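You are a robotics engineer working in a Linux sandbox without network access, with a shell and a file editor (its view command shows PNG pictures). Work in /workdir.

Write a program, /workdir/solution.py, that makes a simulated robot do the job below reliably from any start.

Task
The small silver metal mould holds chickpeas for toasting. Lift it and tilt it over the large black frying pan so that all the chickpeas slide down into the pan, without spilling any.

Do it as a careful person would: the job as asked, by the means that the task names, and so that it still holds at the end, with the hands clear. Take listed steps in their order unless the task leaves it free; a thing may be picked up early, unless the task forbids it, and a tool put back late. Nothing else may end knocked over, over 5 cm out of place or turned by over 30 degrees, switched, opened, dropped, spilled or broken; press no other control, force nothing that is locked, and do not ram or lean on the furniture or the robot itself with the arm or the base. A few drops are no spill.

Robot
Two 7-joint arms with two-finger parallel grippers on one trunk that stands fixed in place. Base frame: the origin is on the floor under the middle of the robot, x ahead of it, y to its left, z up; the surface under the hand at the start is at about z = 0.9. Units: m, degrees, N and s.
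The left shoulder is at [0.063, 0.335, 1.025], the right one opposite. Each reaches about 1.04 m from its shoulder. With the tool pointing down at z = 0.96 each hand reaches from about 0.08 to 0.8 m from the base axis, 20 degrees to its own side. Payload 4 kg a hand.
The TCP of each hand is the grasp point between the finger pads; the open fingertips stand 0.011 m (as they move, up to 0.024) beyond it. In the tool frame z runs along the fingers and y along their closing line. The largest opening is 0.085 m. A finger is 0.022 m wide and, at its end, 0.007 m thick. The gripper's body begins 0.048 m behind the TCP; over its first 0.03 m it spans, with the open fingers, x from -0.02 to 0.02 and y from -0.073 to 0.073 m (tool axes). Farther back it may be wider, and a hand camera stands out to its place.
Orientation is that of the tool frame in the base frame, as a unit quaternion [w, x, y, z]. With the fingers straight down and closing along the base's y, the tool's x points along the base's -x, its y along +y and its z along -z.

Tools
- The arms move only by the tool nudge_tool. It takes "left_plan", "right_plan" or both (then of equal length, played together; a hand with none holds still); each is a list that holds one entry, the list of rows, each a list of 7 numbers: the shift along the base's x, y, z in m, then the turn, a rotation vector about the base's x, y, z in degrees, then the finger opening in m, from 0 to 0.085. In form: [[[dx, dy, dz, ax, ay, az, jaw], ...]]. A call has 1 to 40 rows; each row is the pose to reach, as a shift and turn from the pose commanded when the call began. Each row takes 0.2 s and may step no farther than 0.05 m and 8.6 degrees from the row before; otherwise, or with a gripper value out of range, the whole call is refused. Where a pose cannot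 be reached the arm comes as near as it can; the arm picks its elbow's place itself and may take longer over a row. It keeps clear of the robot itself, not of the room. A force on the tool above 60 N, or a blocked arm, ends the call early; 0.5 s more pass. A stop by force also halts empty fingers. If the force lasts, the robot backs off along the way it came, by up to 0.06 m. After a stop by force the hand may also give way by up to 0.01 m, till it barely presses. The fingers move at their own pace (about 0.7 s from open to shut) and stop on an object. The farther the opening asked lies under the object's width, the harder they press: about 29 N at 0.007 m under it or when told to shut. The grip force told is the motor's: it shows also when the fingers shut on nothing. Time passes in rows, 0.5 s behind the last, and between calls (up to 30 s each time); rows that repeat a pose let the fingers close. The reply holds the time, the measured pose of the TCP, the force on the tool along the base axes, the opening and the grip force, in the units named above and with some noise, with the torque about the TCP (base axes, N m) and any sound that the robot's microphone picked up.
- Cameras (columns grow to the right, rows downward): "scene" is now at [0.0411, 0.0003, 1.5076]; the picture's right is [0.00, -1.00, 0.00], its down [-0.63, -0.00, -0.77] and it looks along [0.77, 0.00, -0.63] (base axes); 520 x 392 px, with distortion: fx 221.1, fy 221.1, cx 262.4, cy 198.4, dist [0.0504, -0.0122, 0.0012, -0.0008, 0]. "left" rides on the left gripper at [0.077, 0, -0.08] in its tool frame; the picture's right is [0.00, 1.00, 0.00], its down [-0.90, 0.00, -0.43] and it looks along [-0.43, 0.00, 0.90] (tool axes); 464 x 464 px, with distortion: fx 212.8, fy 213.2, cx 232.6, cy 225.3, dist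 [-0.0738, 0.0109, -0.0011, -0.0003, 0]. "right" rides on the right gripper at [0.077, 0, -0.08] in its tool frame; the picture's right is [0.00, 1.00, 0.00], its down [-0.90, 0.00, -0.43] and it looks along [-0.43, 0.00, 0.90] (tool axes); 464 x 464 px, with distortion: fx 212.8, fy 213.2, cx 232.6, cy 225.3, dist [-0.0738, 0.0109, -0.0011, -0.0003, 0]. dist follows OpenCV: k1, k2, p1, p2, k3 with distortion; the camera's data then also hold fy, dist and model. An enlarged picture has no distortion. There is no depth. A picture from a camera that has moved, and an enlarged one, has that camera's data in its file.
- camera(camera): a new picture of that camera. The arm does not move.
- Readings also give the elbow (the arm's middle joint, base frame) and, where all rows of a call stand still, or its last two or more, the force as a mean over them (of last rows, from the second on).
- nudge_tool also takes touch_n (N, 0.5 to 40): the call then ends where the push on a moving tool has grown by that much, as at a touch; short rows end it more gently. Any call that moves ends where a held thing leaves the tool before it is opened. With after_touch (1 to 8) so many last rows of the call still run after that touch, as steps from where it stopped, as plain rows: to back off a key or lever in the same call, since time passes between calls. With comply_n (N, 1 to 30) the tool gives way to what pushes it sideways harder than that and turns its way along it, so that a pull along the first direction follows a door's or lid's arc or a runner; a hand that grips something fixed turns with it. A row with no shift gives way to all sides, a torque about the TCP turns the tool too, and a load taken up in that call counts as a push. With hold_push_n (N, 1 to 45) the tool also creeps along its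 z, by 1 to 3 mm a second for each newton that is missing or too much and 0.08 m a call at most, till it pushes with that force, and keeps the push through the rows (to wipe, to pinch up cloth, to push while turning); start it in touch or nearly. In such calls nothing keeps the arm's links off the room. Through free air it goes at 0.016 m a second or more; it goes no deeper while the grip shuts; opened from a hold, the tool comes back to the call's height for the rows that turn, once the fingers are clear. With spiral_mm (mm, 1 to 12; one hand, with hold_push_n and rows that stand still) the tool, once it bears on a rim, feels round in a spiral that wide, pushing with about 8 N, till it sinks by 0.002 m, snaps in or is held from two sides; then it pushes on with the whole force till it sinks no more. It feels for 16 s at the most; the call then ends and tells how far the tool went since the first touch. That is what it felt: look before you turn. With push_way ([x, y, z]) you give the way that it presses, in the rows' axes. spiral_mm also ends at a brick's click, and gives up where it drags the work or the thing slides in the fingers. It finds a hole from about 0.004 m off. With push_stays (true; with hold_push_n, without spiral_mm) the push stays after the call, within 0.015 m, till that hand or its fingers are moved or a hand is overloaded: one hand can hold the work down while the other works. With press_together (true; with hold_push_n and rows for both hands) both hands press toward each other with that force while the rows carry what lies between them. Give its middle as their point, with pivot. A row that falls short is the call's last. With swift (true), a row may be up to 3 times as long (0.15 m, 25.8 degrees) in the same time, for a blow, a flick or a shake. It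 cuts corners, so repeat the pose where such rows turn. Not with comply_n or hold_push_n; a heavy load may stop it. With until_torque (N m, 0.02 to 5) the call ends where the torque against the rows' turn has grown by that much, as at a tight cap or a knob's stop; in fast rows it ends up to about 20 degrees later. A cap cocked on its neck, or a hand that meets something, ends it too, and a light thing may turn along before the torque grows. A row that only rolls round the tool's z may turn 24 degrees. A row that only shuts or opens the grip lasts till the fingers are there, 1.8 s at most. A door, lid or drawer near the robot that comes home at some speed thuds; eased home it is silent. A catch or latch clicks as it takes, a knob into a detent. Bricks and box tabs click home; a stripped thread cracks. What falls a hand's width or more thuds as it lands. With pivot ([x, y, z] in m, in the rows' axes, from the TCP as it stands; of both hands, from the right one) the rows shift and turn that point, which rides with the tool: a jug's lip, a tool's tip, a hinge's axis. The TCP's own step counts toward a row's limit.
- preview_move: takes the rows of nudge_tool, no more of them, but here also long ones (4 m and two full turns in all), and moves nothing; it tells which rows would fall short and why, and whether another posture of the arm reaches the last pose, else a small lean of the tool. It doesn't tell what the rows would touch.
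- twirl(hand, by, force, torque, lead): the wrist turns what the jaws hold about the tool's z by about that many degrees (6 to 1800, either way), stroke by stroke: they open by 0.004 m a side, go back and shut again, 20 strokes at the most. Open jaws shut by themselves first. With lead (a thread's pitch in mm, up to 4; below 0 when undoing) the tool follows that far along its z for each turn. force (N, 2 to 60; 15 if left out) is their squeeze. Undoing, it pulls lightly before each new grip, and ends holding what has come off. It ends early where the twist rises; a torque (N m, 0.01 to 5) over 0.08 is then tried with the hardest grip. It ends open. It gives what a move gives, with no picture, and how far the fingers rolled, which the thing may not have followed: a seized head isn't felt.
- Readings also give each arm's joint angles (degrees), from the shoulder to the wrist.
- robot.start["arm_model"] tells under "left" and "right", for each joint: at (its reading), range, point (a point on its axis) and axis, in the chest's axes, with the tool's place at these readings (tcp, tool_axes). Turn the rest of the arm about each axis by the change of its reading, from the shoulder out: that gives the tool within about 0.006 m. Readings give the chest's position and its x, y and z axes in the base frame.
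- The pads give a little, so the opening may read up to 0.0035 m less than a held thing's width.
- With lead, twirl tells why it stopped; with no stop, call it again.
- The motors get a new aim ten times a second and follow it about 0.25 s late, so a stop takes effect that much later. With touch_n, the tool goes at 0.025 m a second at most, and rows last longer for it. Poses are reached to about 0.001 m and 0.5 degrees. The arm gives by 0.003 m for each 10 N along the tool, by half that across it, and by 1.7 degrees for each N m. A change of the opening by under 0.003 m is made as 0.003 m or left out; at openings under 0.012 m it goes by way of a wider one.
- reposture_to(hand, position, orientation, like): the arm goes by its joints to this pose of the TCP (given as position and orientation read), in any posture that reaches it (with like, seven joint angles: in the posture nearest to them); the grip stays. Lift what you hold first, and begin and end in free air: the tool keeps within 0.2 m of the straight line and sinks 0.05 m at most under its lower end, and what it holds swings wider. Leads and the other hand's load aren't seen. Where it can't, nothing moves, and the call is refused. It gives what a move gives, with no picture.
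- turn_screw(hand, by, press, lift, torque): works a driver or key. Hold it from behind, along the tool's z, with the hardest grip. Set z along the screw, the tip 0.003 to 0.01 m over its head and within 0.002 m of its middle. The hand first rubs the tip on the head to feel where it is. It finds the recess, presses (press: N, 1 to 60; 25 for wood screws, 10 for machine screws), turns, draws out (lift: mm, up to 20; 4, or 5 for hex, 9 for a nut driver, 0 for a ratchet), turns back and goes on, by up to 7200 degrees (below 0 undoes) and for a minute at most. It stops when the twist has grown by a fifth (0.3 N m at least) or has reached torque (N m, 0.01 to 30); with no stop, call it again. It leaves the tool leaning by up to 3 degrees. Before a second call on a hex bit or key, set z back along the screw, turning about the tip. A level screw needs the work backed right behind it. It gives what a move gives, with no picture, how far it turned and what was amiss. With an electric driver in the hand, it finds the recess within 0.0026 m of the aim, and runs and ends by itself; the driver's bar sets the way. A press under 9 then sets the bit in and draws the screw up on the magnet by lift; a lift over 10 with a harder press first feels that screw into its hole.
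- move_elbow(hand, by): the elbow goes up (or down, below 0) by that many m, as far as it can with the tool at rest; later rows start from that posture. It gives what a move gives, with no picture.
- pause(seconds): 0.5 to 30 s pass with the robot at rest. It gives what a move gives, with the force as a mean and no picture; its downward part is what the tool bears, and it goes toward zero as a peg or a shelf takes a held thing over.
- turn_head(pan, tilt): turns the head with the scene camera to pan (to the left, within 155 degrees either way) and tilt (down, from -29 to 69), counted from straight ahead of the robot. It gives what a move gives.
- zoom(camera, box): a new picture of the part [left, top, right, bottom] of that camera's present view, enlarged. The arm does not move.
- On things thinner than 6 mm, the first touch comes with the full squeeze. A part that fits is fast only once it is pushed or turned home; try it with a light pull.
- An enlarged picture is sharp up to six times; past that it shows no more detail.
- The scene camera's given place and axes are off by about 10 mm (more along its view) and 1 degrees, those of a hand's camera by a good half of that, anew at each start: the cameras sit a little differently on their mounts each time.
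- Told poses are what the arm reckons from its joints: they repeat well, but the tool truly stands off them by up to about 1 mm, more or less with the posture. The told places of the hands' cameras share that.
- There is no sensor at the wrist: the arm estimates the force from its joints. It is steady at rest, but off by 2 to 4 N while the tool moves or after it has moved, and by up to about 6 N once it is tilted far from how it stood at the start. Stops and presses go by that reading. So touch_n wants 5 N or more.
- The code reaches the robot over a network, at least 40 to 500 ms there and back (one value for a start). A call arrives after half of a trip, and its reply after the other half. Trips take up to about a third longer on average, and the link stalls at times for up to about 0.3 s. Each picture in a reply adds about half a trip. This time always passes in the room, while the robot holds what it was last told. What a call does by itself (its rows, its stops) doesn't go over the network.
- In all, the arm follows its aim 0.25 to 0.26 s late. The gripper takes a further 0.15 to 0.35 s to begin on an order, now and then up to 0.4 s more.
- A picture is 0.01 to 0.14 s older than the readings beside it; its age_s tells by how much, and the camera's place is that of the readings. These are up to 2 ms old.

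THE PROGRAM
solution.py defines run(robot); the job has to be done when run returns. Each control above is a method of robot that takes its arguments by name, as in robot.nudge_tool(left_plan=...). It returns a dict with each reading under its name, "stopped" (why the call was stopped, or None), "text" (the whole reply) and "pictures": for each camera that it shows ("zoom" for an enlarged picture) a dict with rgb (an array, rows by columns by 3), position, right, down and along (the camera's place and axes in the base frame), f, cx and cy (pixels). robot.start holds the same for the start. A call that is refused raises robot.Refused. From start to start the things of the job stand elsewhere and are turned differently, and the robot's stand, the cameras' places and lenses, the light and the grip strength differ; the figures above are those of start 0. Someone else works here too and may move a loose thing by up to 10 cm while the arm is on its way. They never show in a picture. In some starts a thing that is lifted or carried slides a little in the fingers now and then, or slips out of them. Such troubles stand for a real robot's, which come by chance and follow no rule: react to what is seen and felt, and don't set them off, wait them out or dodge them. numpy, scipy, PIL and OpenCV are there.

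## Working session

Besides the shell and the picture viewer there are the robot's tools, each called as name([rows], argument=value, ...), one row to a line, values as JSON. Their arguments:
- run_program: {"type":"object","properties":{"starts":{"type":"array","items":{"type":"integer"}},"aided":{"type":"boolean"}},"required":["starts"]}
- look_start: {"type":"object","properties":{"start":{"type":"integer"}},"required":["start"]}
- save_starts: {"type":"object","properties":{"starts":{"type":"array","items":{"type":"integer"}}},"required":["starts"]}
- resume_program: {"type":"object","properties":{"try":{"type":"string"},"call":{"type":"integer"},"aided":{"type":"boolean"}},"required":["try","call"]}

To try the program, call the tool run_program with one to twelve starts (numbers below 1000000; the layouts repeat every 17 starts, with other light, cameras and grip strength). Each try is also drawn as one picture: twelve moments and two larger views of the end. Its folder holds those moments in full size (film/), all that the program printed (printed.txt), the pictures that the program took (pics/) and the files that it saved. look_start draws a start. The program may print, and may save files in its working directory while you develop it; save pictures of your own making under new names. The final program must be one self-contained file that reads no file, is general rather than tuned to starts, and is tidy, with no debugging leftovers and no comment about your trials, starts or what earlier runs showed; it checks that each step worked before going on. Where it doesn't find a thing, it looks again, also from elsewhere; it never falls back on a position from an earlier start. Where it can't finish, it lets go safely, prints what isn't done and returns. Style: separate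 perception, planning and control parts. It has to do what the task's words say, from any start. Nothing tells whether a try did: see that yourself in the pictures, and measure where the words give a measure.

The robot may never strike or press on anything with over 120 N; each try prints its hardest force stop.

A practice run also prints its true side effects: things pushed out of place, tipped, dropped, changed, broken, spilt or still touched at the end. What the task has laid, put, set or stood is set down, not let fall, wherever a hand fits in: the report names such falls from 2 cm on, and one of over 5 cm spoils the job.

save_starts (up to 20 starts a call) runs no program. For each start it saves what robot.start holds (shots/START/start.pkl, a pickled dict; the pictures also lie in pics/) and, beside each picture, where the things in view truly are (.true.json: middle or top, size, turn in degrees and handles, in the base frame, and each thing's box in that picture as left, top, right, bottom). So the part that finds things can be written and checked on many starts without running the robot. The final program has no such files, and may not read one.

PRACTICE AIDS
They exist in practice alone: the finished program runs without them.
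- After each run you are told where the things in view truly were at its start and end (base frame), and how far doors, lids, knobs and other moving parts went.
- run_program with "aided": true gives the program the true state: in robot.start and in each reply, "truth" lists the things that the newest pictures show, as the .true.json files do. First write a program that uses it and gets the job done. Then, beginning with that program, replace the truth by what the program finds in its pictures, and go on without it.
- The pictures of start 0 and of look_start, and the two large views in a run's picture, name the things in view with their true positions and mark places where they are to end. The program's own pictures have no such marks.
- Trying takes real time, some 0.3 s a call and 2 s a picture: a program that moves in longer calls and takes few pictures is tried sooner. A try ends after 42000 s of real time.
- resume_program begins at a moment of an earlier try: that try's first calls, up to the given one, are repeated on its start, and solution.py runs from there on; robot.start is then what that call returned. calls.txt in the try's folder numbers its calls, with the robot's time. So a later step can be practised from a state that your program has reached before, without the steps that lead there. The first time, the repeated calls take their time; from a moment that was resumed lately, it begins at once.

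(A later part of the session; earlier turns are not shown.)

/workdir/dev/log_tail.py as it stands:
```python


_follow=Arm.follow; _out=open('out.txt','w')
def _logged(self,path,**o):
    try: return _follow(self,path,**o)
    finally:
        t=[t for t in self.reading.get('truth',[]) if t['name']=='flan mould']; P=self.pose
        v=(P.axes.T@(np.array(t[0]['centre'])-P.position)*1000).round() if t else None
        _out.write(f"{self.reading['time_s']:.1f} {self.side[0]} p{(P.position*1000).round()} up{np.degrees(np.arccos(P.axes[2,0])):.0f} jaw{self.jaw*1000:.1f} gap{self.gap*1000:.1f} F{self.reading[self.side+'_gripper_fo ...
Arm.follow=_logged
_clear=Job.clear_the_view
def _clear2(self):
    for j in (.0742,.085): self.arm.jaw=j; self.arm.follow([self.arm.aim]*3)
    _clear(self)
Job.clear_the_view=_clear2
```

View /workdir/runs/022_start31/film.png

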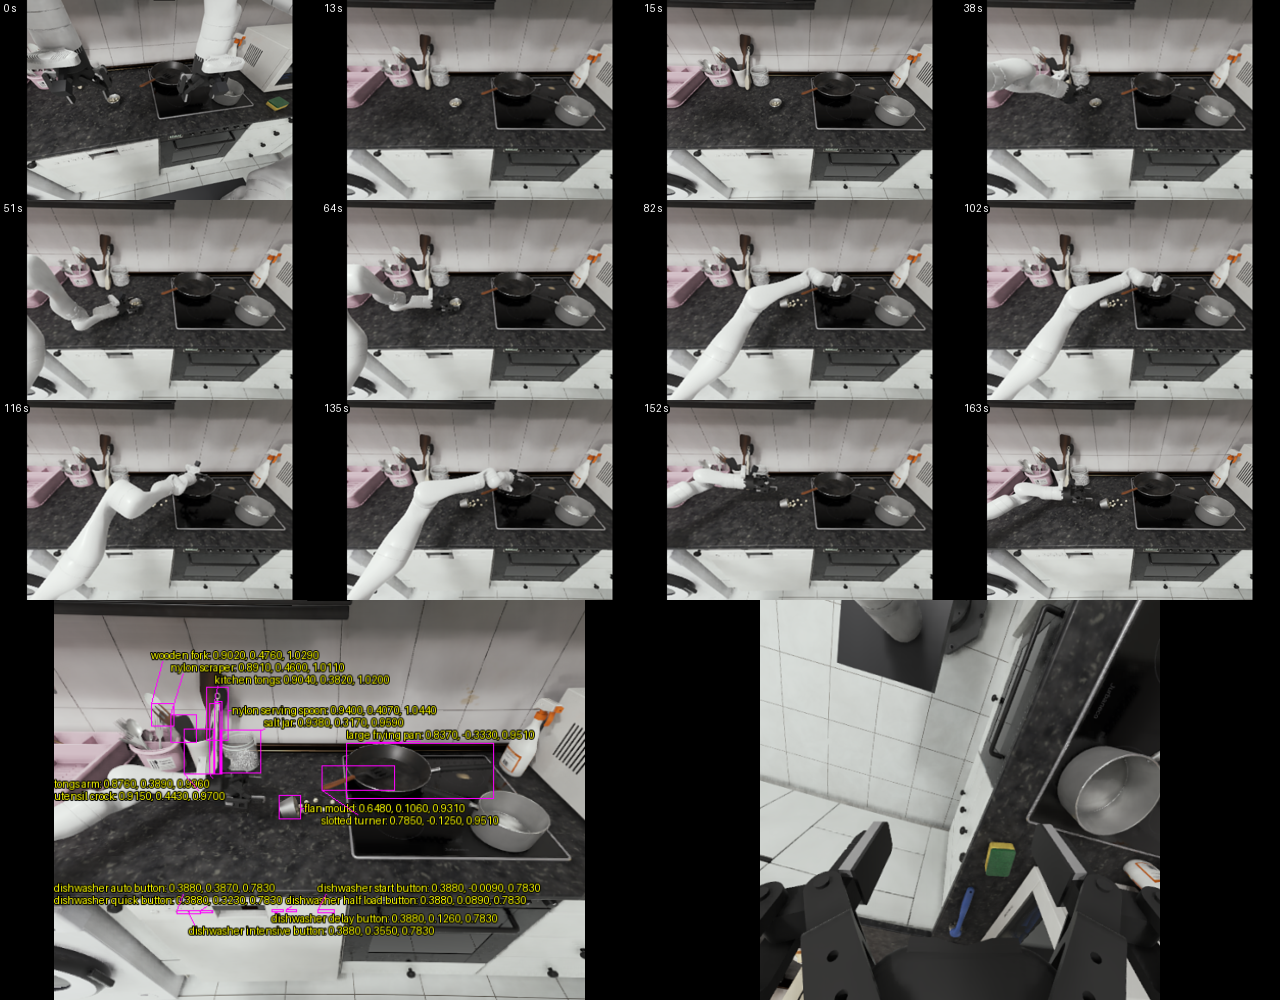

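```bash
cd /workdir; tail -22 runs/020_start33/calls.txt | cut -c1-220; cat runs/020_start33/printed.txt; cat runs/020_start36/printed.txt;  cat runs/020_start31/printed.txt; cat runs/022_start31/out.txt | sed -n 8,20p | cut -c1-150
```

```text
57 118.0 s zoom
58 120.2 s turn_head
59 120.4 s camera
60 121.1 s zoom
61 121.5 s zoom
62 121.8 s zoom
63 123.6 s turn_head
64 123.9 s camera
65 124.5 s zoom
66 124.9 s zoom
67 125.3 s zoom
68 127.1 s turn_head
69 127.4 s camera
70 128.2 s zoom
71 128.6 s zoom
72 129.1 s zoom
73 130.4 s nudge_tool
74 131.5 s nudge_tool
75 134.7 s nudge_tool
76 136.1 s turn_head
77 136.3 s camera
78 136.9 s zoom
The fingers span 72.8 mm of the mould.
The fingers span 65.6 mm of the mould.
The fingers span 75.6 mm of the mould.
Setback: the mould has left the fingers.
Setback: the hand's camera does not see the mould.
Could not go on: the mould is not to be seen standing on the counter.
Could not go on: the left arm falls short of its pose.
Not done: the mould has not been seen standing in its place again.
debug 23.9 0.00
The mould is empty and the chickpeas lie in the pan.
The fingers span 65.6 mm of the mould.
The fingers span 75.7 mm of the mould.
Setback: the mould has left the fingers.
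Setback: the hand's camera does not see the mould.
Could not go on: the mould is not to be seen standing on the counter.
Not done: the mould has not been seen standing in its place again.
debug 19.7 0.29
The mould is empty and the chickpeas lie in the pan.
The fingers span 67.3 mm of the mould.
The fingers span 75.2 mm of the mould.
Setback: the mould has left the fingers.
Setback: the mould is not where it was expected.
The fingers span 75.2 mm of the mould.
debug 23.2 0.00
The mould is empty and the chickpeas lie in the pan.
46.2 l p[595. 213. 946.] up15 jaw85.0 gap85.3 F0 m[-3. -2. 76.] t0 
49.5 l p[646. 159. 946.] up15 jaw85.0 gap85.3 F0 m[-22.  -2.   5.] t0 
51.4 l p[648. 157. 946.] up15 jaw85.0 gap85.3 F0 m[-23.  -2.   2.] t0 
54.0 l p[648. 157. 946.] up15 jaw59.0 gap67.3 F25 m[-23.  -0.   1.] t0 
55.9 l p[648. 157. 946.] up15 jaw85.0 gap84.8 F0 m[-23.   0.   1.] t0 
58.2 l p[646. 157. 946.] up15 jaw85.0 gap84.8 F0 m[-22.   2.   2.] t0 
60.1 l p[647. 157. 947.] up15 jaw59.0 gap75.2 F26 m[-23.  -0.   3.] t0 
61.9 l p[647. 157. 946.] up15 jaw81.2 gap82.0 F0 m[-22.   0.   3.] t0 
64.1 l p[647. 157. 946.] up15 jaw73.7 gap75.2 F3 m[-22.   0.   3.] t0 stopped in row 3 (left hand): the held thing left the tool; the commanded pose i
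65.9 l p[ 646.  157. 1029.] up15 jaw73.7 gap74.0 F1 m[-81.  11.  74.] t77 stopped in row 5 (left hand): the held thing left the tool; the commanded po
67.6 l p[ 646.  158. 1090.] up15 jaw73.7 gap74.0 F0 m[-141.   12.   90.] t76 
70.5 l p[ 630. -116. 1112.] up15 jaw73.7 gap74.0 F0 m[-207. -185.  -73.] t76 
75.8 l p[ 804. -252. 1043.] up44 jaw73.7 gap74.0 F0 m[-339.  -15. -223.] t76 
```

```bash
cd /workdir; sed -i '/self.arm.ease_grip()/d' dev/v4.py; sed -i '/^_clear=/,$d' dev/log_tail.py; cat dev/v4.py dev/log_tail.py > solution.py; python -c "import ast;ast.parse(open('solution.py').read())"
```

```text
(no output)
```

run_program(starts=[2,5,11,17,18,20,22,31,33,35,36,40], aided=true)

```text
start 2: the program ran to its end; ended at 126 s after 72 calls; force stops 0; side effects: none; picture: runs/023_start2/film.png
truly, at the start (base frame, m): flan mould middle [0.526, 0.39, 0.924], turned -162.0 degrees; large frying pan middle [0.787, -0.283, 0.951], turned -98.0 degrees; oven function knob middle [0.362, -0.223, 0.8], turned to 0.0 degrees (shut 0.0, open 180.0); dishwasher delay button middle [0.338, 0.176, 0.783], slid to -0.0 (shut 0.0, open 0.002); dishwasher half load button middle [0.338, 0.139, 0.783], slid to -0.0 (shut 0.0, open 0.002); oven temperature knob middle [0.362, -0.293, 0.8], turned to 0.0 degrees (shut 0.0, open 275.0)
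truly, at the end (base frame, m): flan mould middle [0.526, 0.39, 0.924], turned -89.0 degrees; large frying pan middle [0.787, -0.283, 0.951], turned -98.0 degrees; sponge middle [0.41, -0.75, 0.916]; saucepan middle [0.551, -0.402, 0.967], turned 75.0 degrees; tongs arm middle [0.826, 0.439, 0.996], turned to 0.2 degrees (shut 0.0, open 18.0); dishwasher quick button middle [0.338, 0.373, 0.783], slid to -0.0 (shut 0.0, open 0.002); dishwasher intensive button middle [0.338, 0.405, 0.783], slid to -0.0 (shut 0.0, open 0.002); kitchen tongs middle [0.854, 0.432, 1.02], turned 167.0 degrees; front right ring knob middle [0.362, -0.58, 0.8], turned to 0.0 degrees (shut 0.0, open 240.0); dishwasher auto button middle [0.338, 0.437, 0.783], slid to -0.0 (shut 0.0, open 0.002); back right ring knob middle [0.362, -0.511, 0.8], turned to 0.0 degrees (shut 0.0, open 240.0); dishwasher eco button middle [0.338, 0.469, 0.783], slid to -0.0 (shut 0.0, open 0.002); nylon scraper middle [0.841, 0.509, 1.011], turned 73.0 degrees; microwave door middle [0.528, -0.934, 1.051], turned to 0.0 degrees (shut 0.0, open 100.0); dishwasher delay button middle [0.338, 0.176, 0.783], slid to -0.0 (shut 0.0, open 0.002); wooden fork middle [0.852, 0.526, 1.029], turned 88.0 degrees
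truly, parts that move: oven function knob turns from 0 (shut) to 180 (open) degrees: 0 at the start, 0 to 0 on the way, 0 at the end; dishwasher delay button slides from 0 (shut) to 2 (open) mm: -0 at the start, -0 to -0 on the way, -0 at the end; dishwasher half load button slides from 0 (shut) to 2 (open) mm: -0 at the start, -0 to -0 on the way, -0 at the end; oven temperature knob turns from 0 (shut) to 275 (open) degrees: 0 at the start, 0 to 0 on the way, 0 at the end; front right ring knob turns from 0 (shut) to 240 (open) degrees: 0 at the start, 0 to 0 on the way, 0 at the end; back right ring knob turns from 0 (shut) to 240 (open) degrees: 0 at the start, 0 to 0 on the way, 0 at the end; microwave door turns from 0 (shut) to 100 (open) degrees: 0 at the start, 0 to 0 on the way, 0 at the end; back left ring knob turns from 0 (shut) to 240 (open) degrees: 0 at the start, 0 to 0 on the way, 0 at the end
The fingers span 65.5 mm of the mould.
The fingers span 75.7 mm of the mould.
Setback: the mould has left the fingers.
Setback: the mould is not where it was expected.
The fingers span 73.6 mm of the mould.
The fingers span 75.7 mm of the mould.
debug 19.7 0.00
The mould is empty and the chickpeas lie in the pan.

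start 5: the program ran to its end; ended at 99 s after 47 calls; force stops 0; side effects: none; picture: runs/023_start5/film.png
truly, at the start (base frame, m): flan mould middle [0.497, 0.347, 0.924], turned 130.0 degrees; large frying pan middle [0.787, -0.283, 0.951], turned -98.0 degrees; oven function knob middle [0.362, -0.223, 0.8], turned to 0.0 degrees (shut 0.0, open 180.0); dishwasher start button middle [0.338, 0.041, 0.783], slid to -0.0 (shut 0.0, open 0.002); oven temperature knob middle [0.362, -0.293, 0.8], turned to 0.0 degrees (shut 0.0, open 275.0)
truly, at the end (base frame, m): flan mould middle [0.498, 0.354, 0.924], turned 149.0 degrees; large frying pan middle [0.787, -0.283, 0.951], turned -98.0 degrees; sponge middle [0.41, -0.75, 0.916]; saucepan middle [0.551, -0.402, 0.967], turned 75.0 degrees; tongs arm middle [0.826, 0.439, 0.996], turned to 0.2 degrees (shut 0.0, open 18.0); dishwasher quick button middle [0.338, 0.373, 0.783], slid to -0.0 (shut 0.0, open 0.002); dishwasher intensive button middle [0.338, 0.405, 0.783], slid to -0.0 (shut 0.0, open 0.002); kitchen tongs middle [0.854, 0.432, 1.02], turned 167.0 degrees; front right ring knob middle [0.362, -0.58, 0.8], turned to 0.0 degrees (shut 0.0, open 240.0); dishwasher auto button middle [0.338, 0.437, 0.783], slid to -0.0 (shut 0.0, open 0.002); microwave door middle [0.528, -0.934, 1.051], turned to 0.0 degrees (shut 0.0, open 100.0); back right ring knob middle [0.362, -0.511, 0.8], turned to 0.0 degrees (shut 0.0, open 240.0); dishwasher eco button middle [0.338, 0.469, 0.783], slid to -0.0 (shut 0.0, open 0.002); nylon scraper middle [0.841, 0.509, 1.011], turned 73.0 degrees; dishwasher delay button middle [0.338, 0.176, 0.783], slid to -0.0 (shut 0.0, open 0.002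); wooden fork middle [0.852, 0.526, 1.029], turned 88.0 degrees
truly, parts that move: oven function knob turns from 0 (shut) to 180 (open) degrees: 0 at the start, 0 to 0 on the way, 0 at the end; dishwasher start button slides from 0 (shut) to 2 (open) mm: -0 at the start, -0 to -0 on the way, -0 at the end; oven temperature knob turns from 0 (shut) to 275 (open) degrees: 0 at the start, 0 to 0 on the way, 0 at the end; front right ring knob turns from 0 (shut) to 240 (open) degrees: 0 at the start, 0 to 0 on the way, 0 at the end; microwave door turns from 0 (shut) to 100 (open) degrees: 0 at the start, 0 to 0 on the way, 0 at the end; back right ring knob turns from 0 (shut) to 240 (open) degrees: 0 at the start, 0 to 0 on the way, 0 at the end; back left ring knob turns from 0 (shut) to 240 (open) degrees: 0 at the start, 0 to 0 on the way, 0 at the end; tongs arm turns from 0 (shut) to 18 (open) degrees: 0.2 at the start, 0.2 to 0.2 on the way, 0.2 at the end
The fingers span 67.2 mm of the mould.
The fingers span 75.6 mm of the mould.
debug 21.0 0.00
The mould is empty and the chickpeas lie in the pan.

start 11: the program ran to its end; ended at 94 s after 47 calls; force stops 0; side effects: none; picture: runs/023_start11/film.png
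truly, at the start (base frame, m): flan mould middle [0.61, 0.135, 0.924], turned 4.0 degrees; large frying pan middle [0.787, -0.283, 0.951], turned -98.0 degrees; saucepan middle [0.551, -0.402, 0.967], turned 75.0 degrees; oven function knob middle [0.362, -0.223, 0.8], turned to 0.0 degrees (shut 0.0, open 180.0)
truly, at the end (base frame, m): flan mould middle [0.609, 0.139, 0.924], turned 3.0 degrees; large frying pan middle [0.787, -0.283, 0.951], turned -98.0 degrees; tongs arm middle [0.826, 0.439, 0.996], turned to 0.2 degrees (shut 0.0, open 18.0); dishwasher quick button middle [0.338, 0.373, 0.783], slid to -0.0 (shut 0.0, open 0.002); sponge middle [0.41, -0.75, 0.916]; dishwasher intensive button middle [0.338, 0.405, 0.783], slid to -0.0 (shut 0.0, open 0.002); saucepan middle [0.551, -0.402, 0.967], turned 75.0 degrees; kitchen tongs middle [0.854, 0.432, 1.02], turned 167.0 degrees; dishwasher auto button middle [0.338, 0.437, 0.783], slid to -0.0 (shut 0.0, open 0.002); dishwasher eco button middle [0.338, 0.469, 0.783], slid to -0.0 (shut 0.0, open 0.002); nylon scraper middle [0.841, 0.509, 1.011], turned 73.0 degrees; dishwasher delay button middle [0.338, 0.176, 0.783], slid to -0.0 (shut 0.0, open 0.002); wooden fork middle [0.852, 0.526, 1.029], turned 88.0 degrees; dishwasher power button middle [0.338, 0.513, 0.783], slid to -0.0 (shut 0.0, open 0.002); nylon serving spoon middle [0.89, 0.457, 1.044], turned -53.0 degrees; dishwasher half load button middle [0.338, 0.139, 0.783], slid to -0.0 (shut 0.0, open 0.002)
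truly, parts that move: oven function knob turns from 0 (shut) to 180 (open) degrees: 0 at the start, 0 to 0 on the way, 0 at the end; front right ring knob turns from 0 (shut) to 240 (open) degrees: 0 at the start, 0 to 0 on the way, 0 at the end; back right ring knob turns from 0 (shut) to 240 (open) degrees: 0 at the start, 0 to 0 on the way, 0 at the end; tongs arm turns from 0 (shut) to 18 (open) degrees: 0.2 at the start, 0.2 to 0.2 on the way, 0.2 at the end; dishwasher quick button slides from 0 (shut) to 2 (open) mm: -0 at the start, -0 to -0 on the way, -0 at the end; dishwasher intensive button slides from 0 (shut) to 2 (open) mm: -0 at the start, -0 to -0 on the way, -0 at the end; dishwasher auto button slides from 0 (shut) to 2 (open) mm: -0 at the start, -0 to -0 on the way, -0 at the end; dishwasher eco button slides from 0 (shut) to 2 (open) mm: -0 at the start, -0 to -0 on the way, -0 at the end
The fingers span 66.1 mm of the mould.
The fingers span 75.6 mm of the mould.
debug 22.2 0.53
The chickpeas are poured, but some seem to lie outside the pan.

start 17: the program ran to its end; ended at 118 s after 47 calls; force stops 0; side effects: none; picture: runs/023_start17/film.png
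truly, at the start (base frame, m): flan mould middle [0.452, 0.338, 0.924], turned -121.0 degrees; large frying pan middle [0.837, -0.283, 0.951], turned -98.0 degrees; oven function knob middle [0.412, -0.223, 0.8], turned to 0.0 degrees (shut 0.0, open 180.0); dishwasher delay button middle [0.388, 0.176, 0.783], slid to -0.0 (shut 0.0, open 0.002); dishwasher half load button middle [0.388, 0.139, 0.783], slid to -0.0 (shut 0.0, open 0.002); dishwasher start button middle [0.388, 0.041, 0.783], slid to -0.0 (shut 0.0, open 0.002)
truly, at the end (base frame, m): flan mould middle [0.452, 0.336, 0.924], turned -125.0 degrees; large frying pan middle [0.837, -0.283, 0.951], turned -98.0 degrees; sponge middle [0.46, -0.75, 0.916]; dishwasher quick button middle [0.388, 0.373, 0.783], slid to -0.0 (shut 0.0, open 0.002); dishwasher intensive button middle [0.388, 0.405, 0.783], slid to -0.0 (shut 0.0, open 0.002); dishwasher auto button middle [0.388, 0.437, 0.783], slid to -0.0 (shut 0.0, open 0.002); saucepan middle [0.601, -0.402, 0.967], turned 75.0 degrees; dishwasher eco button middle [0.388, 0.469, 0.783], slid to -0.0 (shut 0.0, open 0.002); dishwasher delay button middle [0.388, 0.176, 0.783], slid to -0.0 (shut 0.0, open 0.002); front right ring knob middle [0.412, -0.58, 0.8], turned to 0.0 degrees (shut 0.0, open 240.0); dishwasher power button middle [0.388, 0.513, 0.783], slid to -0.0 (shut 0.0, open 0.002); back right ring knob middle [0.412, -0.511, 0.8], turned to 0.0 degrees (shut 0.0, open 240.0); dishwasher half load button middle [0.388, 0.139, 0.783], slid to -0.0 (shut 0.0, open 0.002); tongs arm middle [0.876, 0.439, 0.996], turned to 0.2 degrees (shut 0.0, open 18.0); microwave door middle [0.578, -0.934, 1.051], turned to 0.0 degrees (shut 0.0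, open 100.0); back left ring knob middle [0.412, -0.442, 0.8], turned to 0.0 degrees (shut 0.0, open 240.0)
truly, parts that move: oven function knob turns from 0 (shut) to 180 (open) degrees: 0 at the start, 0 to 0 on the way, 0 at the end; dishwasher delay button slides from 0 (shut) to 2 (open) mm: -0 at the start, -0 to -0 on the way, -0 at the end; dishwasher half load button slides from 0 (shut) to 2 (open) mm: -0 at the start, -0 to -0 on the way, -0 at the end; dishwasher start button slides from 0 (shut) to 2 (open) mm: -0 at the start, -0 to -0 on the way, -0 at the end; front right ring knob turns from 0 (shut) to 240 (open) degrees: 0 at the start, 0 to 0 on the way, 0 at the end; back right ring knob turns from 0 (shut) to 240 (open) degrees: 0 at the start, 0 to 0 on the way, 0 at the end; microwave door turns from 0 (shut) to 100 (open) degrees: 0 at the start, 0 to 0 on the way, 0 at the end; back left ring knob turns from 0 (shut) to 240 (open) degrees: 0 at the start, 0 to 0 on the way, 0 at the end
The fingers span 66.5 mm of the mould.
The fingers span 75.6 mm of the mould.
debug 24.2 0.00
The mould is empty and the chickpeas lie in the pan.

start 18: the program ran to its end; ended at 109 s after 50 calls; force stops 0; side effects: none; picture: runs/023_start18/film.png
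truly, at the start (base frame, m): flan mould middle [0.481, 0.423, 0.924], turned 116.0 degrees; large frying pan middle [0.787, -0.233, 0.951], turned -98.0 degrees; oven function knob middle [0.362, -0.173, 0.8], turned to 0.0 degrees (shut 0.0, open 180.0); saucepan middle [0.551, -0.352, 0.967], turned 75.0 degrees; oven temperature knob middle [0.362, -0.243, 0.8], turned to 0.0 degrees (shut 0.0, open 275.0)
truly, at the end (base frame, m): flan mould middle [0.482, 0.421, 0.924], turned 117.0 degrees; large frying pan middle [0.787, -0.233, 0.951], turned -98.0 degrees; sponge middle [0.41, -0.7, 0.916]; microwave door middle [0.528, -0.884, 1.051], turned to 0.0 degrees (shut 0.0, open 100.0); saucepan middle [0.551, -0.352, 0.967], turned 75.0 degrees; tongs arm middle [0.826, 0.489, 0.996], turned to 0.2 degrees (shut 0.0, open 18.0); dishwasher quick button middle [0.338, 0.423, 0.783], slid to -0.0 (shut 0.0, open 0.002); dishwasher delay button middle [0.338, 0.226, 0.783], slid to -0.0 (shut 0.0, open 0.002); front right ring knob middle [0.362, -0.53, 0.8], turned to 0.0 degrees (shut 0.0, open 240.0); dishwasher intensive button middle [0.338, 0.455, 0.783], slid to -0.0 (shut 0.0, open 0.002); kitchen tongs middle [0.854, 0.482, 1.02], turned 167.0 degrees; dishwasher half load button middle [0.338, 0.189, 0.783], slid to -0.0 (shut 0.0, open 0.002); dishwasher auto button middle [0.338, 0.487, 0.783], slid to -0.0 (shut 0.0, open 0.002); back right ring knob middle [0.362, -0.461, 0.8], turned to 0.0 degrees (shut 0.0, open 240.0); dishwasher eco button middle [0.338, 0.519, 0.783], slid to -0.0 (shut 0.0, open 0.002); nylon scraper middle [0.841, 0.559, 1.011], turned 73.0 degrees
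truly, parts that move: oven function knob turns from 0 (shut) to 180 (open) degrees: 0 at the start, 0 to 0 on the way, 0 at the end; oven temperature knob turns from 0 (shut) to 275 (open) degrees: 0 at the start, 0 to 0 on the way, 0 at the end; microwave door turns from 0 (shut) to 100 (open) degrees: 0 at the start, 0 to 0 on the way, 0 at the end; front right ring knob turns from 0 (shut) to 240 (open) degrees: 0 at the start, 0 to 0 on the way, 0 at the end; back right ring knob turns from 0 (shut) to 240 (open) degrees: 0 at the start, 0 to 0 on the way, 0 at the end; tongs arm turns from 0 (shut) to 18 (open) degrees: 0.2 at the start, 0.2 to 0.2 on the way, 0.2 at the end; dishwasher quick button slides from 0 (shut) to 2 (open) mm: -0 at the start, -0 to -0 on the way, -0 at the end; dishwasher delay button slides from 0 (shut) to 2 (open) mm: -0 at the start, -0 to -0 on the way, -0 at the end
The fingers span 73.6 mm of the mould.
The fingers span 65.5 mm of the mould.
The fingers span 75.6 mm of the mould.
debug 21.3 0.11
The mould is empty and the chickpeas lie in the pan.

start 20: the program ran to its end; ended at 134 s after 57 calls; force stops 0; side effects: none; picture: runs/023_start20/film.png
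truly, at the start (base frame, m): flan mould middle [0.44, 0.217, 0.924], turned -99.0 degrees; large frying pan middle [0.837, -0.283, 0.951], turned -98.0 degrees; oven function knob middle [0.412, -0.223, 0.8], turned to 0.0 degrees (shut 0.0, open 180.0); dishwasher half load button middle [0.388, 0.139, 0.783], slid to -0.0 (shut 0.0, open 0.002); dishwasher delay button middle [0.388, 0.176, 0.783], slid to -0.0 (shut 0.0, open 0.002); dishwasher start button middle [0.388, 0.041, 0.783], slid to -0.0 (shut 0.0, open 0.002); oven temperature knob middle [0.412, -0.293, 0.8], turned to 0.0 degrees (shut 0.0, open 275.0)
truly, at the end (base frame, m): flan mould middle [0.435, 0.211, 0.924], turned -75.0 degrees; large frying pan middle [0.837, -0.283, 0.951], turned -98.0 degrees; sponge middle [0.46, -0.75, 0.916]; dishwasher quick button middle [0.388, 0.373, 0.783], slid to -0.0 (shut 0.0, open 0.002); dishwasher intensive button middle [0.388, 0.405, 0.783], slid to -0.0 (shut 0.0, open 0.002); dishwasher auto button middle [0.388, 0.437, 0.783], slid to -0.0 (shut 0.0, open 0.002); dishwasher eco button middle [0.388, 0.469, 0.783], slid to -0.0 (shut 0.0, open 0.002); saucepan middle [0.601, -0.402, 0.967], turned 75.0 degrees; dishwasher delay button middle [0.388, 0.176, 0.783], slid to -0.0 (shut 0.0, open 0.002); front right ring knob middle [0.412, -0.58, 0.8], turned to 0.0 degrees (shut 0.0, open 240.0); dishwasher power button middle [0.388, 0.513, 0.783], slid to -0.0 (shut 0.0, open 0.002); back right ring knob middle [0.412, -0.511, 0.8], turned to 0.0 degrees (shut 0.0, open 240.0); dishwasher half load button middle [0.388, 0.139, 0.783], slid to -0.0 (shut 0.0, open 0.002); tongs arm middle [0.876, 0.439, 0.996], turned to 0.2 degrees (shut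 0.0, open 18.0); back left ring knob middle [0.412, -0.442, 0.8], turned to 0.0 degrees (shut 0.0, open 240.0)
truly, parts that move: oven function knob turns from 0 (shut) to 180 (open) degrees: 0 at the start, 0 to 0 on the way, 0 at the end; dishwasher half load button slides from 0 (shut) to 2 (open) mm: -0 at the start, -0 to -0 on the way, -0 at the end; dishwasher delay button slides from 0 (shut) to 2 (open) mm: -0 at the start, -0 to -0 on the way, -0 at the end; dishwasher start button slides from 0 (shut) to 2 (open) mm: -0 at the start, -0 to -0 on the way, -0 at the end; oven temperature knob turns from 0 (shut) to 275 (open) degrees: 0 at the start, 0 to 0 on the way, 0 at the end; front right ring knob turns from 0 (shut) to 240 (open) degrees: 0 at the start, 0 to 0 on the way, 0 at the end; back right ring knob turns from 0 (shut) to 240 (open) degrees: 0 at the start, 0 to 0 on the way, 0 at the end; back left ring knob turns from 0 (shut) to 240 (open) degrees: 0 at the start, 0 to 0 on the way, 0 at the end
The fingers span 73.3 mm of the mould.
The fingers span 65.7 mm of the mould.
The fingers span 75.6 mm of the mould.
Setback: the pictures of the pan do not agree.
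debug 25.4 0.32
The mould is empty and the chickpeas lie in the pan.

start 22: the program ran to its end; ended at 96 s after 47 calls; force stops 0; side effects: none; picture: runs/023_start22/film.png
truly, at the start (base frame, m): flan mould middle [0.497, 0.347, 0.924], turned 130.0 degrees; large frying pan middle [0.787, -0.283, 0.951], turned -98.0 degrees; oven function knob middle [0.362, -0.223, 0.8], turned to 0.0 degrees (shut 0.0, open 180.0); dishwasher delay button middle [0.338, 0.176, 0.783], slid to -0.0 (shut 0.0, open 0.002); dishwasher half load button middle [0.338, 0.139, 0.783], slid to -0.0 (shut 0.0, open 0.002); oven temperature knob middle [0.362, -0.293, 0.8], turned to 0.0 degrees (shut 0.0, open 275.0); saucepan middle [0.551, -0.402, 0.967], turned 75.0 degrees; dishwasher start button middle [0.338, 0.041, 0.783], slid to -0.0 (shut 0.0, open 0.002)
truly, at the end (base frame, m): flan mould middle [0.497, 0.35, 0.924], turned 142.0 degrees; large frying pan middle [0.787, -0.283, 0.951], turned -98.0 degrees; sponge middle [0.41, -0.75, 0.916]; saucepan middle [0.551, -0.402, 0.967], turned 75.0 degrees; tongs arm middle [0.826, 0.439, 0.996], turned to 0.2 degrees (shut 0.0, open 18.0); dishwasher quick button middle [0.338, 0.373, 0.783], slid to -0.0 (shut 0.0, open 0.002); dishwasher intensive button middle [0.338, 0.405, 0.783], slid to -0.0 (shut 0.0, open 0.002); kitchen tongs middle [0.854, 0.432, 1.02], turned 167.0 degrees; front right ring knob middle [0.362, -0.58, 0.8], turned to 0.0 degrees (shut 0.0, open 240.0); dishwasher auto button middle [0.338, 0.437, 0.783], slid to -0.0 (shut 0.0, open 0.002); back right ring knob middle [0.362, -0.511, 0.8], turned to 0.0 degrees (shut 0.0, open 240.0); dishwasher eco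 button middle [0.338, 0.469, 0.783], slid to -0.0 (shut 0.0, open 0.002); nylon scraper middle [0.841, 0.509, 1.011], turned 73.0 degrees; dishwasher delay button middle [0.338, 0.176, 0.783], slid to -0.0 (shut 0.0, open 0.002); back left ring knob middle [0.362, -0.442, 0.8], turned to 0.0 degrees (shut 0.0, open 240.0); wooden fork middle [0.852, 0.526, 1.029], turned 88.0 degrees
truly, parts that move: oven function knob turns from 0 (shut) to 180 (open) degrees: 0 at the start, 0 to 0 on the way, 0 at the end; dishwasher delay button slides from 0 (shut) to 2 (open) mm: -0 at the start, -0 to -0 on the way, -0 at the end; dishwasher half load button slides from 0 (shut) to 2 (open) mm: -0 at the start, -0 to -0 on the way, -0 at the end; oven temperature knob turns from 0 (shut) to 275 (open) degrees: 0 at the start, 0 to 0 on the way, 0 at the end; dishwasher start button slides from 0 (shut) to 2 (open) mm: -0 at the start, -0 to -0 on the way, -0 at the end; front right ring knob turns from 0 (shut) to 240 (open) degrees: 0 at the start, 0 to 0 on the way, 0 at the end; back right ring knob turns from 0 (shut) to 240 (open) degrees: 0 at the start, 0 to 0 on the way, 0 at the end; back left ring knob turns from 0 (shut) to 240 (open) degrees: 0 at the start, 0 to 0 on the way, 0 at the end
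The fingers span 72.0 mm of the mould.
The fingers span 75.6 mm of the mould.
debug 16.6 0.00
The mould is empty and the chickpeas lie in the pan.

start 31: the program ran to its end; ended at 111 s after 47 calls; force stops 0; side effects: none; picture: runs/023_start31/film.png
truly, at the start (base frame, m): flan mould middle [0.646, 0.161, 0.924], turned -115.0 degrees; large frying pan middle [0.837, -0.333, 0.951], turned -98.0 degrees; oven function knob middle [0.412, -0.273, 0.8], turned to 0.0 degrees (shut 0.0, open 180.0); oven temperature knob middle [0.412, -0.343, 0.8], turned to 0.0 degrees (shut 0.0, open 275.0)
truly, at the end (base frame, m): flan mould middle [0.646, 0.164, 0.924], turned -115.0 degrees; large frying pan middle [0.837, -0.333, 0.951], turned -98.0 degrees; dishwasher quick button middle [0.388, 0.323, 0.783], slid to -0.0 (shut 0.0, open 0.002); dishwasher intensive button middle [0.388, 0.355, 0.783], slid to -0.0 (shut 0.0, open 0.002); dishwasher auto button middle [0.388, 0.387, 0.783], slid to -0.0 (shut 0.0, open 0.002); dishwasher eco button middle [0.388, 0.419, 0.783], slid to -0.0 (shut 0.0, open 0.002); dishwasher power button middle [0.388, 0.463, 0.783], slid to -0.0 (shut 0.0, open 0.002); saucepan middle [0.601, -0.452, 0.967], turned 75.0 degrees; tongs arm middle [0.876, 0.389, 0.996], turned to 0.2 degrees (shut 0.0, open 18.0); back right ring knob middle [0.412, -0.561, 0.8], turned to 0.0 degrees (shut 0.0, open 240.0); sponge middle [0.46, -0.8, 0.916]; back left ring knob middle [0.412, -0.492, 0.8], turned to 0.0 degrees (shut 0.0, open 240.0); dishwasher delay button middle [0.388, 0.126, 0.783], slid to -0.0 (shut 0.0, open 0.002); front right ring knob middle [0.412, -0.63, 0.8], turned to 0.0 degrees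 (shut 0.0, open 240.0); kitchen tongs middle [0.904, 0.382, 1.02], turned 167.0 degrees; front left ring knob middle [0.412, -0.423, 0.8], turned to 0.0 degrees (shut 0.0, open 240.0)
truly, parts that move: oven function knob turns from 0 (shut) to 180 (open) degrees: 0 at the start, 0 to 0 on the way, 0 at the end; oven temperature knob turns from 0 (shut) to 275 (open) degrees: 0 at the start, 0 to 0 on the way, 0 at the end; back right ring knob turns from 0 (shut) to 240 (open) degrees: 0 at the start, 0 to 0 on the way, 0 at the end; back left ring knob turns from 0 (shut) to 240 (open) degrees: 0 at the start, 0 to 0 on the way, 0 at the end; front right ring knob turns from 0 (shut) to 240 (open) degrees: 0 at the start, 0 to 0 on the way, 0 at the end; front left ring knob turns from 0 (shut) to 240 (open) degrees: 0 at the start, 0 to 0 on the way, 0 at the end; dishwasher quick button slides from 0 (shut) to 2 (open) mm: -0 at the start, -0 to -0 on the way, -0 at the end; dishwasher intensive button slides from 0 (shut) to 2 (open) mm: -0 at the start, -0 to -0 on the way, -0 at the end
The fingers span 67.5 mm of the mould.
The fingers span 75.2 mm of the mould.
debug 20.7 0.00
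The mould is empty and the chickpeas lie in the pan.

start 33: the program ran to its end; ended at 150 s after 83 calls; force stops 0; side effects: flanera tipped; picture: runs/023_start33/film.png
truly, at the start (base frame, m): flan mould middle [0.659, 0.317, 0.924], turned -168.0 degrees; large frying pan middle [0.837, -0.283, 0.951], turned -98.0 degrees; oven function knob middle [0.412, -0.223, 0.8], turned to 0.0 degrees (shut 0.0, open 180.0); dishwasher power button middle [0.388, 0.513, 0.783], slid to -0.0 (shut 0.0, open 0.002); oven temperature knob middle [0.412, -0.293, 0.8], turned to 0.0 degrees (shut 0.0, open 275.0)
truly, at the end (base frame, m): 
truly, parts that move: oven function knob turns from 0 (shut) to 180 (open) degrees: 0 at the start, 0 to 0 on the way, 0 at the end; dishwasher power button slides from 0 (shut) to 2 (open) mm: -0 at the start, -0 to -0 on the way, -0 at the end; oven temperature knob turns from 0 (shut) to 275 (open) degrees: 0 at the start, 0 to 0 on the way, 0 at the end; front right ring knob turns from 0 (shut) to 240 (open) degrees: 0 at the start, 0 to 0 on the way, 0 at the end; back right ring knob turns from 0 (shut) to 240 (open) degrees: 0 at the start, 0 to 0 on the way, 0 at the end; back left ring knob turns from 0 (shut) to 240 (open) degrees: 0 at the start, 0 to 0 on the way, 0 at the end; dishwasher eco button slides from 0 (shut) to 2 (open) mm: -0 at the start, -0 to -0 on the way, -0 at the end; dishwasher quick button slides from 0 (shut) to 2 (open) mm: -0 at the start, -0 to -0 on the way, -0 at the end
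The fingers span 72.4 mm of the mould.
The fingers span 66.0 mm of the mould.
The fingers span 75.6 mm of the mould.
Setback: the hand's camera does not see the pan where it was expected.
Setback: the mould has left the fingers.
Setback: the hand's camera does not see the mould.
Could not go on: the mould is not to be seen standing on the counter.
Could not go on: the left arm falls short of its pose.
Not done: the mould has not been seen standing in its place again.
debug 25.7 0.00
The mould is empty and the chickpeas lie in the pan.

start 35: the program ran to its end; ended at 150 s after 81 calls; force stops 0; side effects: flanera tipped; picture: runs/023_start35/film.png
truly, at the start (base frame, m): flan mould middle [0.481, 0.423, 0.924], turned 116.0 degrees; large frying pan middle [0.787, -0.233, 0.951], turned -98.0 degrees; oven function knob middle [0.362, -0.173, 0.8], turned to 0.0 degrees (shut 0.0, open 180.0); dishwasher delay button middle [0.338, 0.226, 0.783], slid to -0.0 (shut 0.0, open 0.002); dishwasher half load button middle [0.338, 0.189, 0.783], slid to -0.0 (shut 0.0, open 0.002); dishwasher quick button middle [0.338, 0.423, 0.783], slid to -0.0 (shut 0.0, open 0.002); dishwasher start button middle [0.338, 0.091, 0.783], slid to -0.0 (shut 0.0, open 0.002)
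truly, at the end (base frame, m): flan mould middle [0.534, 0.394, 0.931], turned 64.0 degrees; large frying pan middle [0.787, -0.233, 0.951], turned -98.0 degrees; sponge middle [0.41, -0.7, 0.916]; microwave door middle [0.528, -0.884, 1.051], turned to 0.0 degrees (shut 0.0, open 100.0); saucepan middle [0.551, -0.352, 0.967], turned 75.0 degrees; dishwasher quick button middle [0.338, 0.423, 0.783], slid to -0.0 (shut 0.0, open 0.002); tongs arm middle [0.826, 0.489, 0.996], turned to 0.2 degrees (shut 0.0, open 18.0); dishwasher delay button middle [0.338, 0.226, 0.783], slid to -0.0 (shut 0.0, open 0.002); dishwasher intensive button middle [0.338, 0.455, 0.783], slid to -0.0 (shut 0.0, open 0.002); front right ring knob middle [0.362, -0.53, 0.8], turned to 0.0 degrees (shut 0.0, open 240.0); kitchen tongs middle [0.854, 0.482, 1.02], turned 167.0 degrees; dishwasher half load button middle [0.338, 0.189, 0.783], slid to -0.0 (shut 0.0, open 0.002); dishwasher auto button middle [0.338, 0.487, 0.783], slid to -0.0 (shut 0.0, open 0.002); dishwasher eco button middle [0.338, 0.519, 0.783], slid to -0.0 (shut 0.0, open 0.002); back right ring knob middle [0.362, -0.461, 0.8], turned to 0.0 degrees (shut 0.0, open 240.0); hood light button middle [0.65, -0.471, 1.506], slid to -0.0 (shut 0.0, open 0.002)
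truly, parts that move: oven function knob turns from 0 (shut) to 180 (open) degrees: 0 at the start, 0 to 0 on the way, 0 at the end; dishwasher delay button slides from 0 (shut) to 2 (open) mm: -0 at the start, -0 to -0 on the way, -0 at the end; dishwasher half load button slides from 0 (shut) to 2 (open) mm: -0 at the start, -0 to -0 on the way, -0 at the end; dishwasher quick button slides from 0 (shut) to 2 (open) mm: -0 at the start, -0 to -0 on the way, -0 at the end; dishwasher start button slides from 0 (shut) to 2 (open) mm: -0 at the start, -0 to -0 on the way, -0 at the end; microwave door turns from 0 (shut) to 100 (open) degrees: 0 at the start, 0 to 0 on the way, 0 at the end; front right ring knob turns from 0 (shut) to 240 (open) degrees: 0 at the start, 0 to 0 on the way, 0 at the end; back right ring knob turns from 0 (shut) to 240 (open) degrees: 0 at the start, 0 to 0 on the way, 0 at the end
The fingers span 72.8 mm of the mould.
The fingers span 65.6 mm of the mould.
The fingers span 75.6 mm of the mould.
Setback: the mould has left the fingers.
Setback: the hand's camera does not see the mould.
Could not go on: the mould is not to be seen standing on the counter.
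Not done: the mould has not been seen standing in its place again.
debug 17.7 0.21
The mould is empty and the chickpeas lie in the pan.

start 36: the program ran to its end; ended at 101 s after 47 calls; force stops 0; side effects: none; picture: runs/023_start36/film.png
truly, at the start (base frame, m): flan mould middle [0.526, 0.39, 0.924], turned -162.0 degrees; large frying pan middle [0.787, -0.283, 0.951], turned -98.0 degrees; oven function knob middle [0.362, -0.223, 0.8], turned to 0.0 degrees (shut 0.0, open 180.0); dishwasher delay button middle [0.338, 0.176, 0.783], slid to -0.0 (shut 0.0, open 0.002); dishwasher half load button middle [0.338, 0.139, 0.783], slid to -0.0 (shut 0.0, open 0.002); oven temperature knob middle [0.362, -0.293, 0.8], turned to 0.0 degrees (shut 0.0, open 275.0); dishwasher start button middle [0.338, 0.041, 0.783], slid to -0.0 (shut 0.0, open 0.002)
truly, at the end (base frame, m): flan mould middle [0.528, 0.394, 0.924], turned -154.0 degrees; large frying pan middle [0.787, -0.283, 0.951], turned -98.0 degrees; sponge middle [0.41, -0.75, 0.916]; saucepan middle [0.551, -0.402, 0.967], turned 75.0 degrees; tongs arm middle [0.826, 0.439, 0.996], turned to 0.2 degrees (shut 0.0, open 18.0); dishwasher quick button middle [0.338, 0.373, 0.783], slid to -0.0 (shut 0.0, open 0.002); kitchen tongs middle [0.854, 0.432, 1.02], turned 167.0 degrees; dishwasher intensive button middle [0.338, 0.405, 0.783], slid to -0.0 (shut 0.0, open 0.002); front right ring knob middle [0.362, -0.58, 0.8], turned to 0.0 degrees (shut 0.0, open 240.0); dishwasher auto button middle [0.338, 0.437, 0.783], slid to -0.0 (shut 0.0, open 0.002); back right ring knob middle [0.362, -0.511, 0.8], turned to 0.0 degrees (shut 0.0, open 240.0); microwave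 door middle [0.528, -0.934, 1.051], turned to 0.0 degrees (shut 0.0, open 100.0); dishwasher eco button middle [0.338, 0.469, 0.783], slid to -0.0 (shut 0.0, open 0.002); nylon scraper middle [0.841, 0.509, 1.011], turned 73.0 degrees; dishwasher delay button middle [0.338, 0.176, 0.783], slid to -0.0 (shut 0.0, open 0.002); wooden fork middle [0.852, 0.526, 1.029], turned 88.0 degrees
truly, parts that move: oven function knob turns from 0 (shut) to 180 (open) degrees: 0 at the start, 0 to 0 on the way, 0 at the end; dishwasher delay button slides from 0 (shut) to 2 (open) mm: -0 at the start, -0 to -0 on the way, -0 at the end; dishwasher half load button slides from 0 (shut) to 2 (open) mm: -0 at the start, -0 to -0 on the way, -0 at the end; oven temperature knob turns from 0 (shut) to 275 (open) degrees: 0 at the start, 0 to 0 on the way, 0 at the end; dishwasher start button slides from 0 (shut) to 2 (open) mm: -0 at the start, -0 to -0 on the way, -0 at the end; front right ring knob turns from 0 (shut) to 240 (open) degrees: 0 at the start, 0 to 0 on the way, 0 at the end; back right ring knob turns from 0 (shut) to 240 (open) degrees: 0 at the start, 0 to 0 on the way, 0 at the end; microwave door turns from 0 (shut) to 100 (open) degrees: 0 at the start, 0 to 0 on the way, 0 at the end
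The fingers span 65.6 mm of the mould.
The fingers span 75.7 mm of the mould.
debug 24.7 0.11
The mould is empty and the chickpeas lie in the pan.

start 40: the program ran to its end; ended at 92 s after 46 calls; force stops 0; side effects: none; picture: runs/023_start40/film.png
truly, at the start (base frame, m): flan mould middle [0.579, 0.17, 0.924], turned 20.0 degrees; large frying pan middle [0.737, -0.283, 0.951], turned -98.0 degrees; oven function knob middle [0.312, -0.223, 0.8], turned to 0.0 degrees (shut 0.0, open 180.0); saucepan middle [0.501, -0.402, 0.967], turned 75.0 degrees; dishwasher half load button middle [0.288, 0.139, 0.783], slid to -0.0 (shut 0.0, open 0.002); dishwasher delay button middle [0.288, 0.176, 0.783], slid to -0.0 (shut 0.0, open 0.002); oven temperature knob middle [0.312, -0.293, 0.8], turned to 0.0 degrees (shut 0.0, open 275.0); dishwasher start button middle [0.288, 0.041, 0.783], slid to -0.0 (shut 0.0, open 0.002)
truly, at the end (base frame, m): flan mould middle [0.578, 0.172, 0.924], turned -6.0 degrees; large frying pan middle [0.737, -0.283, 0.951], turned -98.0 degrees; sponge middle [0.36, -0.75, 0.916]; saucepan middle [0.501, -0.402, 0.967], turned 75.0 degrees; tongs arm middle [0.776, 0.439, 0.996], turned to 0.2 degrees (shut 0.0, open 18.0); kitchen tongs middle [0.804, 0.432, 1.02], turned 167.0 degrees; nylon scraper middle [0.791, 0.509, 1.011], turned 73.0 degrees; nylon serving spoon middle [0.84, 0.457, 1.044], turned -53.0 degrees; wooden fork middle [0.802, 0.526, 1.029], turned 88.0 degrees; front right ring knob middle [0.312, -0.58, 0.8], turned to 0.0 degrees (shut 0.0, open 240.0); plastic cooking spoon middle [0.825, 0.537, 1.047], turned 101.0 degrees; back right ring knob middle [0.312,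 -0.511, 0.8], turned to 0.0 degrees (shut 0.0, open 240.0); salt jar middle [0.838, 0.367, 0.959], turned -90.0 degrees; wooden spatula middle [0.864, 0.47, 1.067], turned -27.0 degrees; utensil crock middle [0.815, 0.493, 0.97], turned -90.0 degrees; dishwasher quick button middle [0.288, 0.373, 0.783], slid to -0.0 (shut 0.0, open 0.002)
truly, parts that move: oven function knob turns from 0 (shut) to 180 (open) degrees: 0 at the start, 0 to 0 on the way, 0 at the end; dishwasher half load button slides from 0 (shut) to 2 (open) mm: -0 at the start, -0 to -0 on the way, -0 at the end; dishwasher delay button slides from 0 (shut) to 2 (open) mm: -0 at the start, -0 to -0 on the way, -0 at the end; oven temperature knob turns from 0 (shut) to 275 (open) degrees: 0 at the start, 0 to 0 on the way, 0 at the end; dishwasher start button slides from 0 (shut) to 2 (open) mm: -0 at the start, -0 to -0 on the way, -0 at the end; microwave door turns from 0 (shut) to 100 (open) degrees: 0 at the start, 0 to 0 on the way, 0 at the end; dishwasher power button slides from 0 (shut) to 2 (open) mm: -0 at the start, -0 to -0 on the way, -0 at the end; dishwasher eco button slides from 0 (shut) to 2 (open) mm: -0 at the start, -0 to -0 on the way, -0 at the end
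The fingers span 75.1 mm of the mould.
debug 24.5 0.00
The mould is empty and the chickpeas lie in the pan.
```

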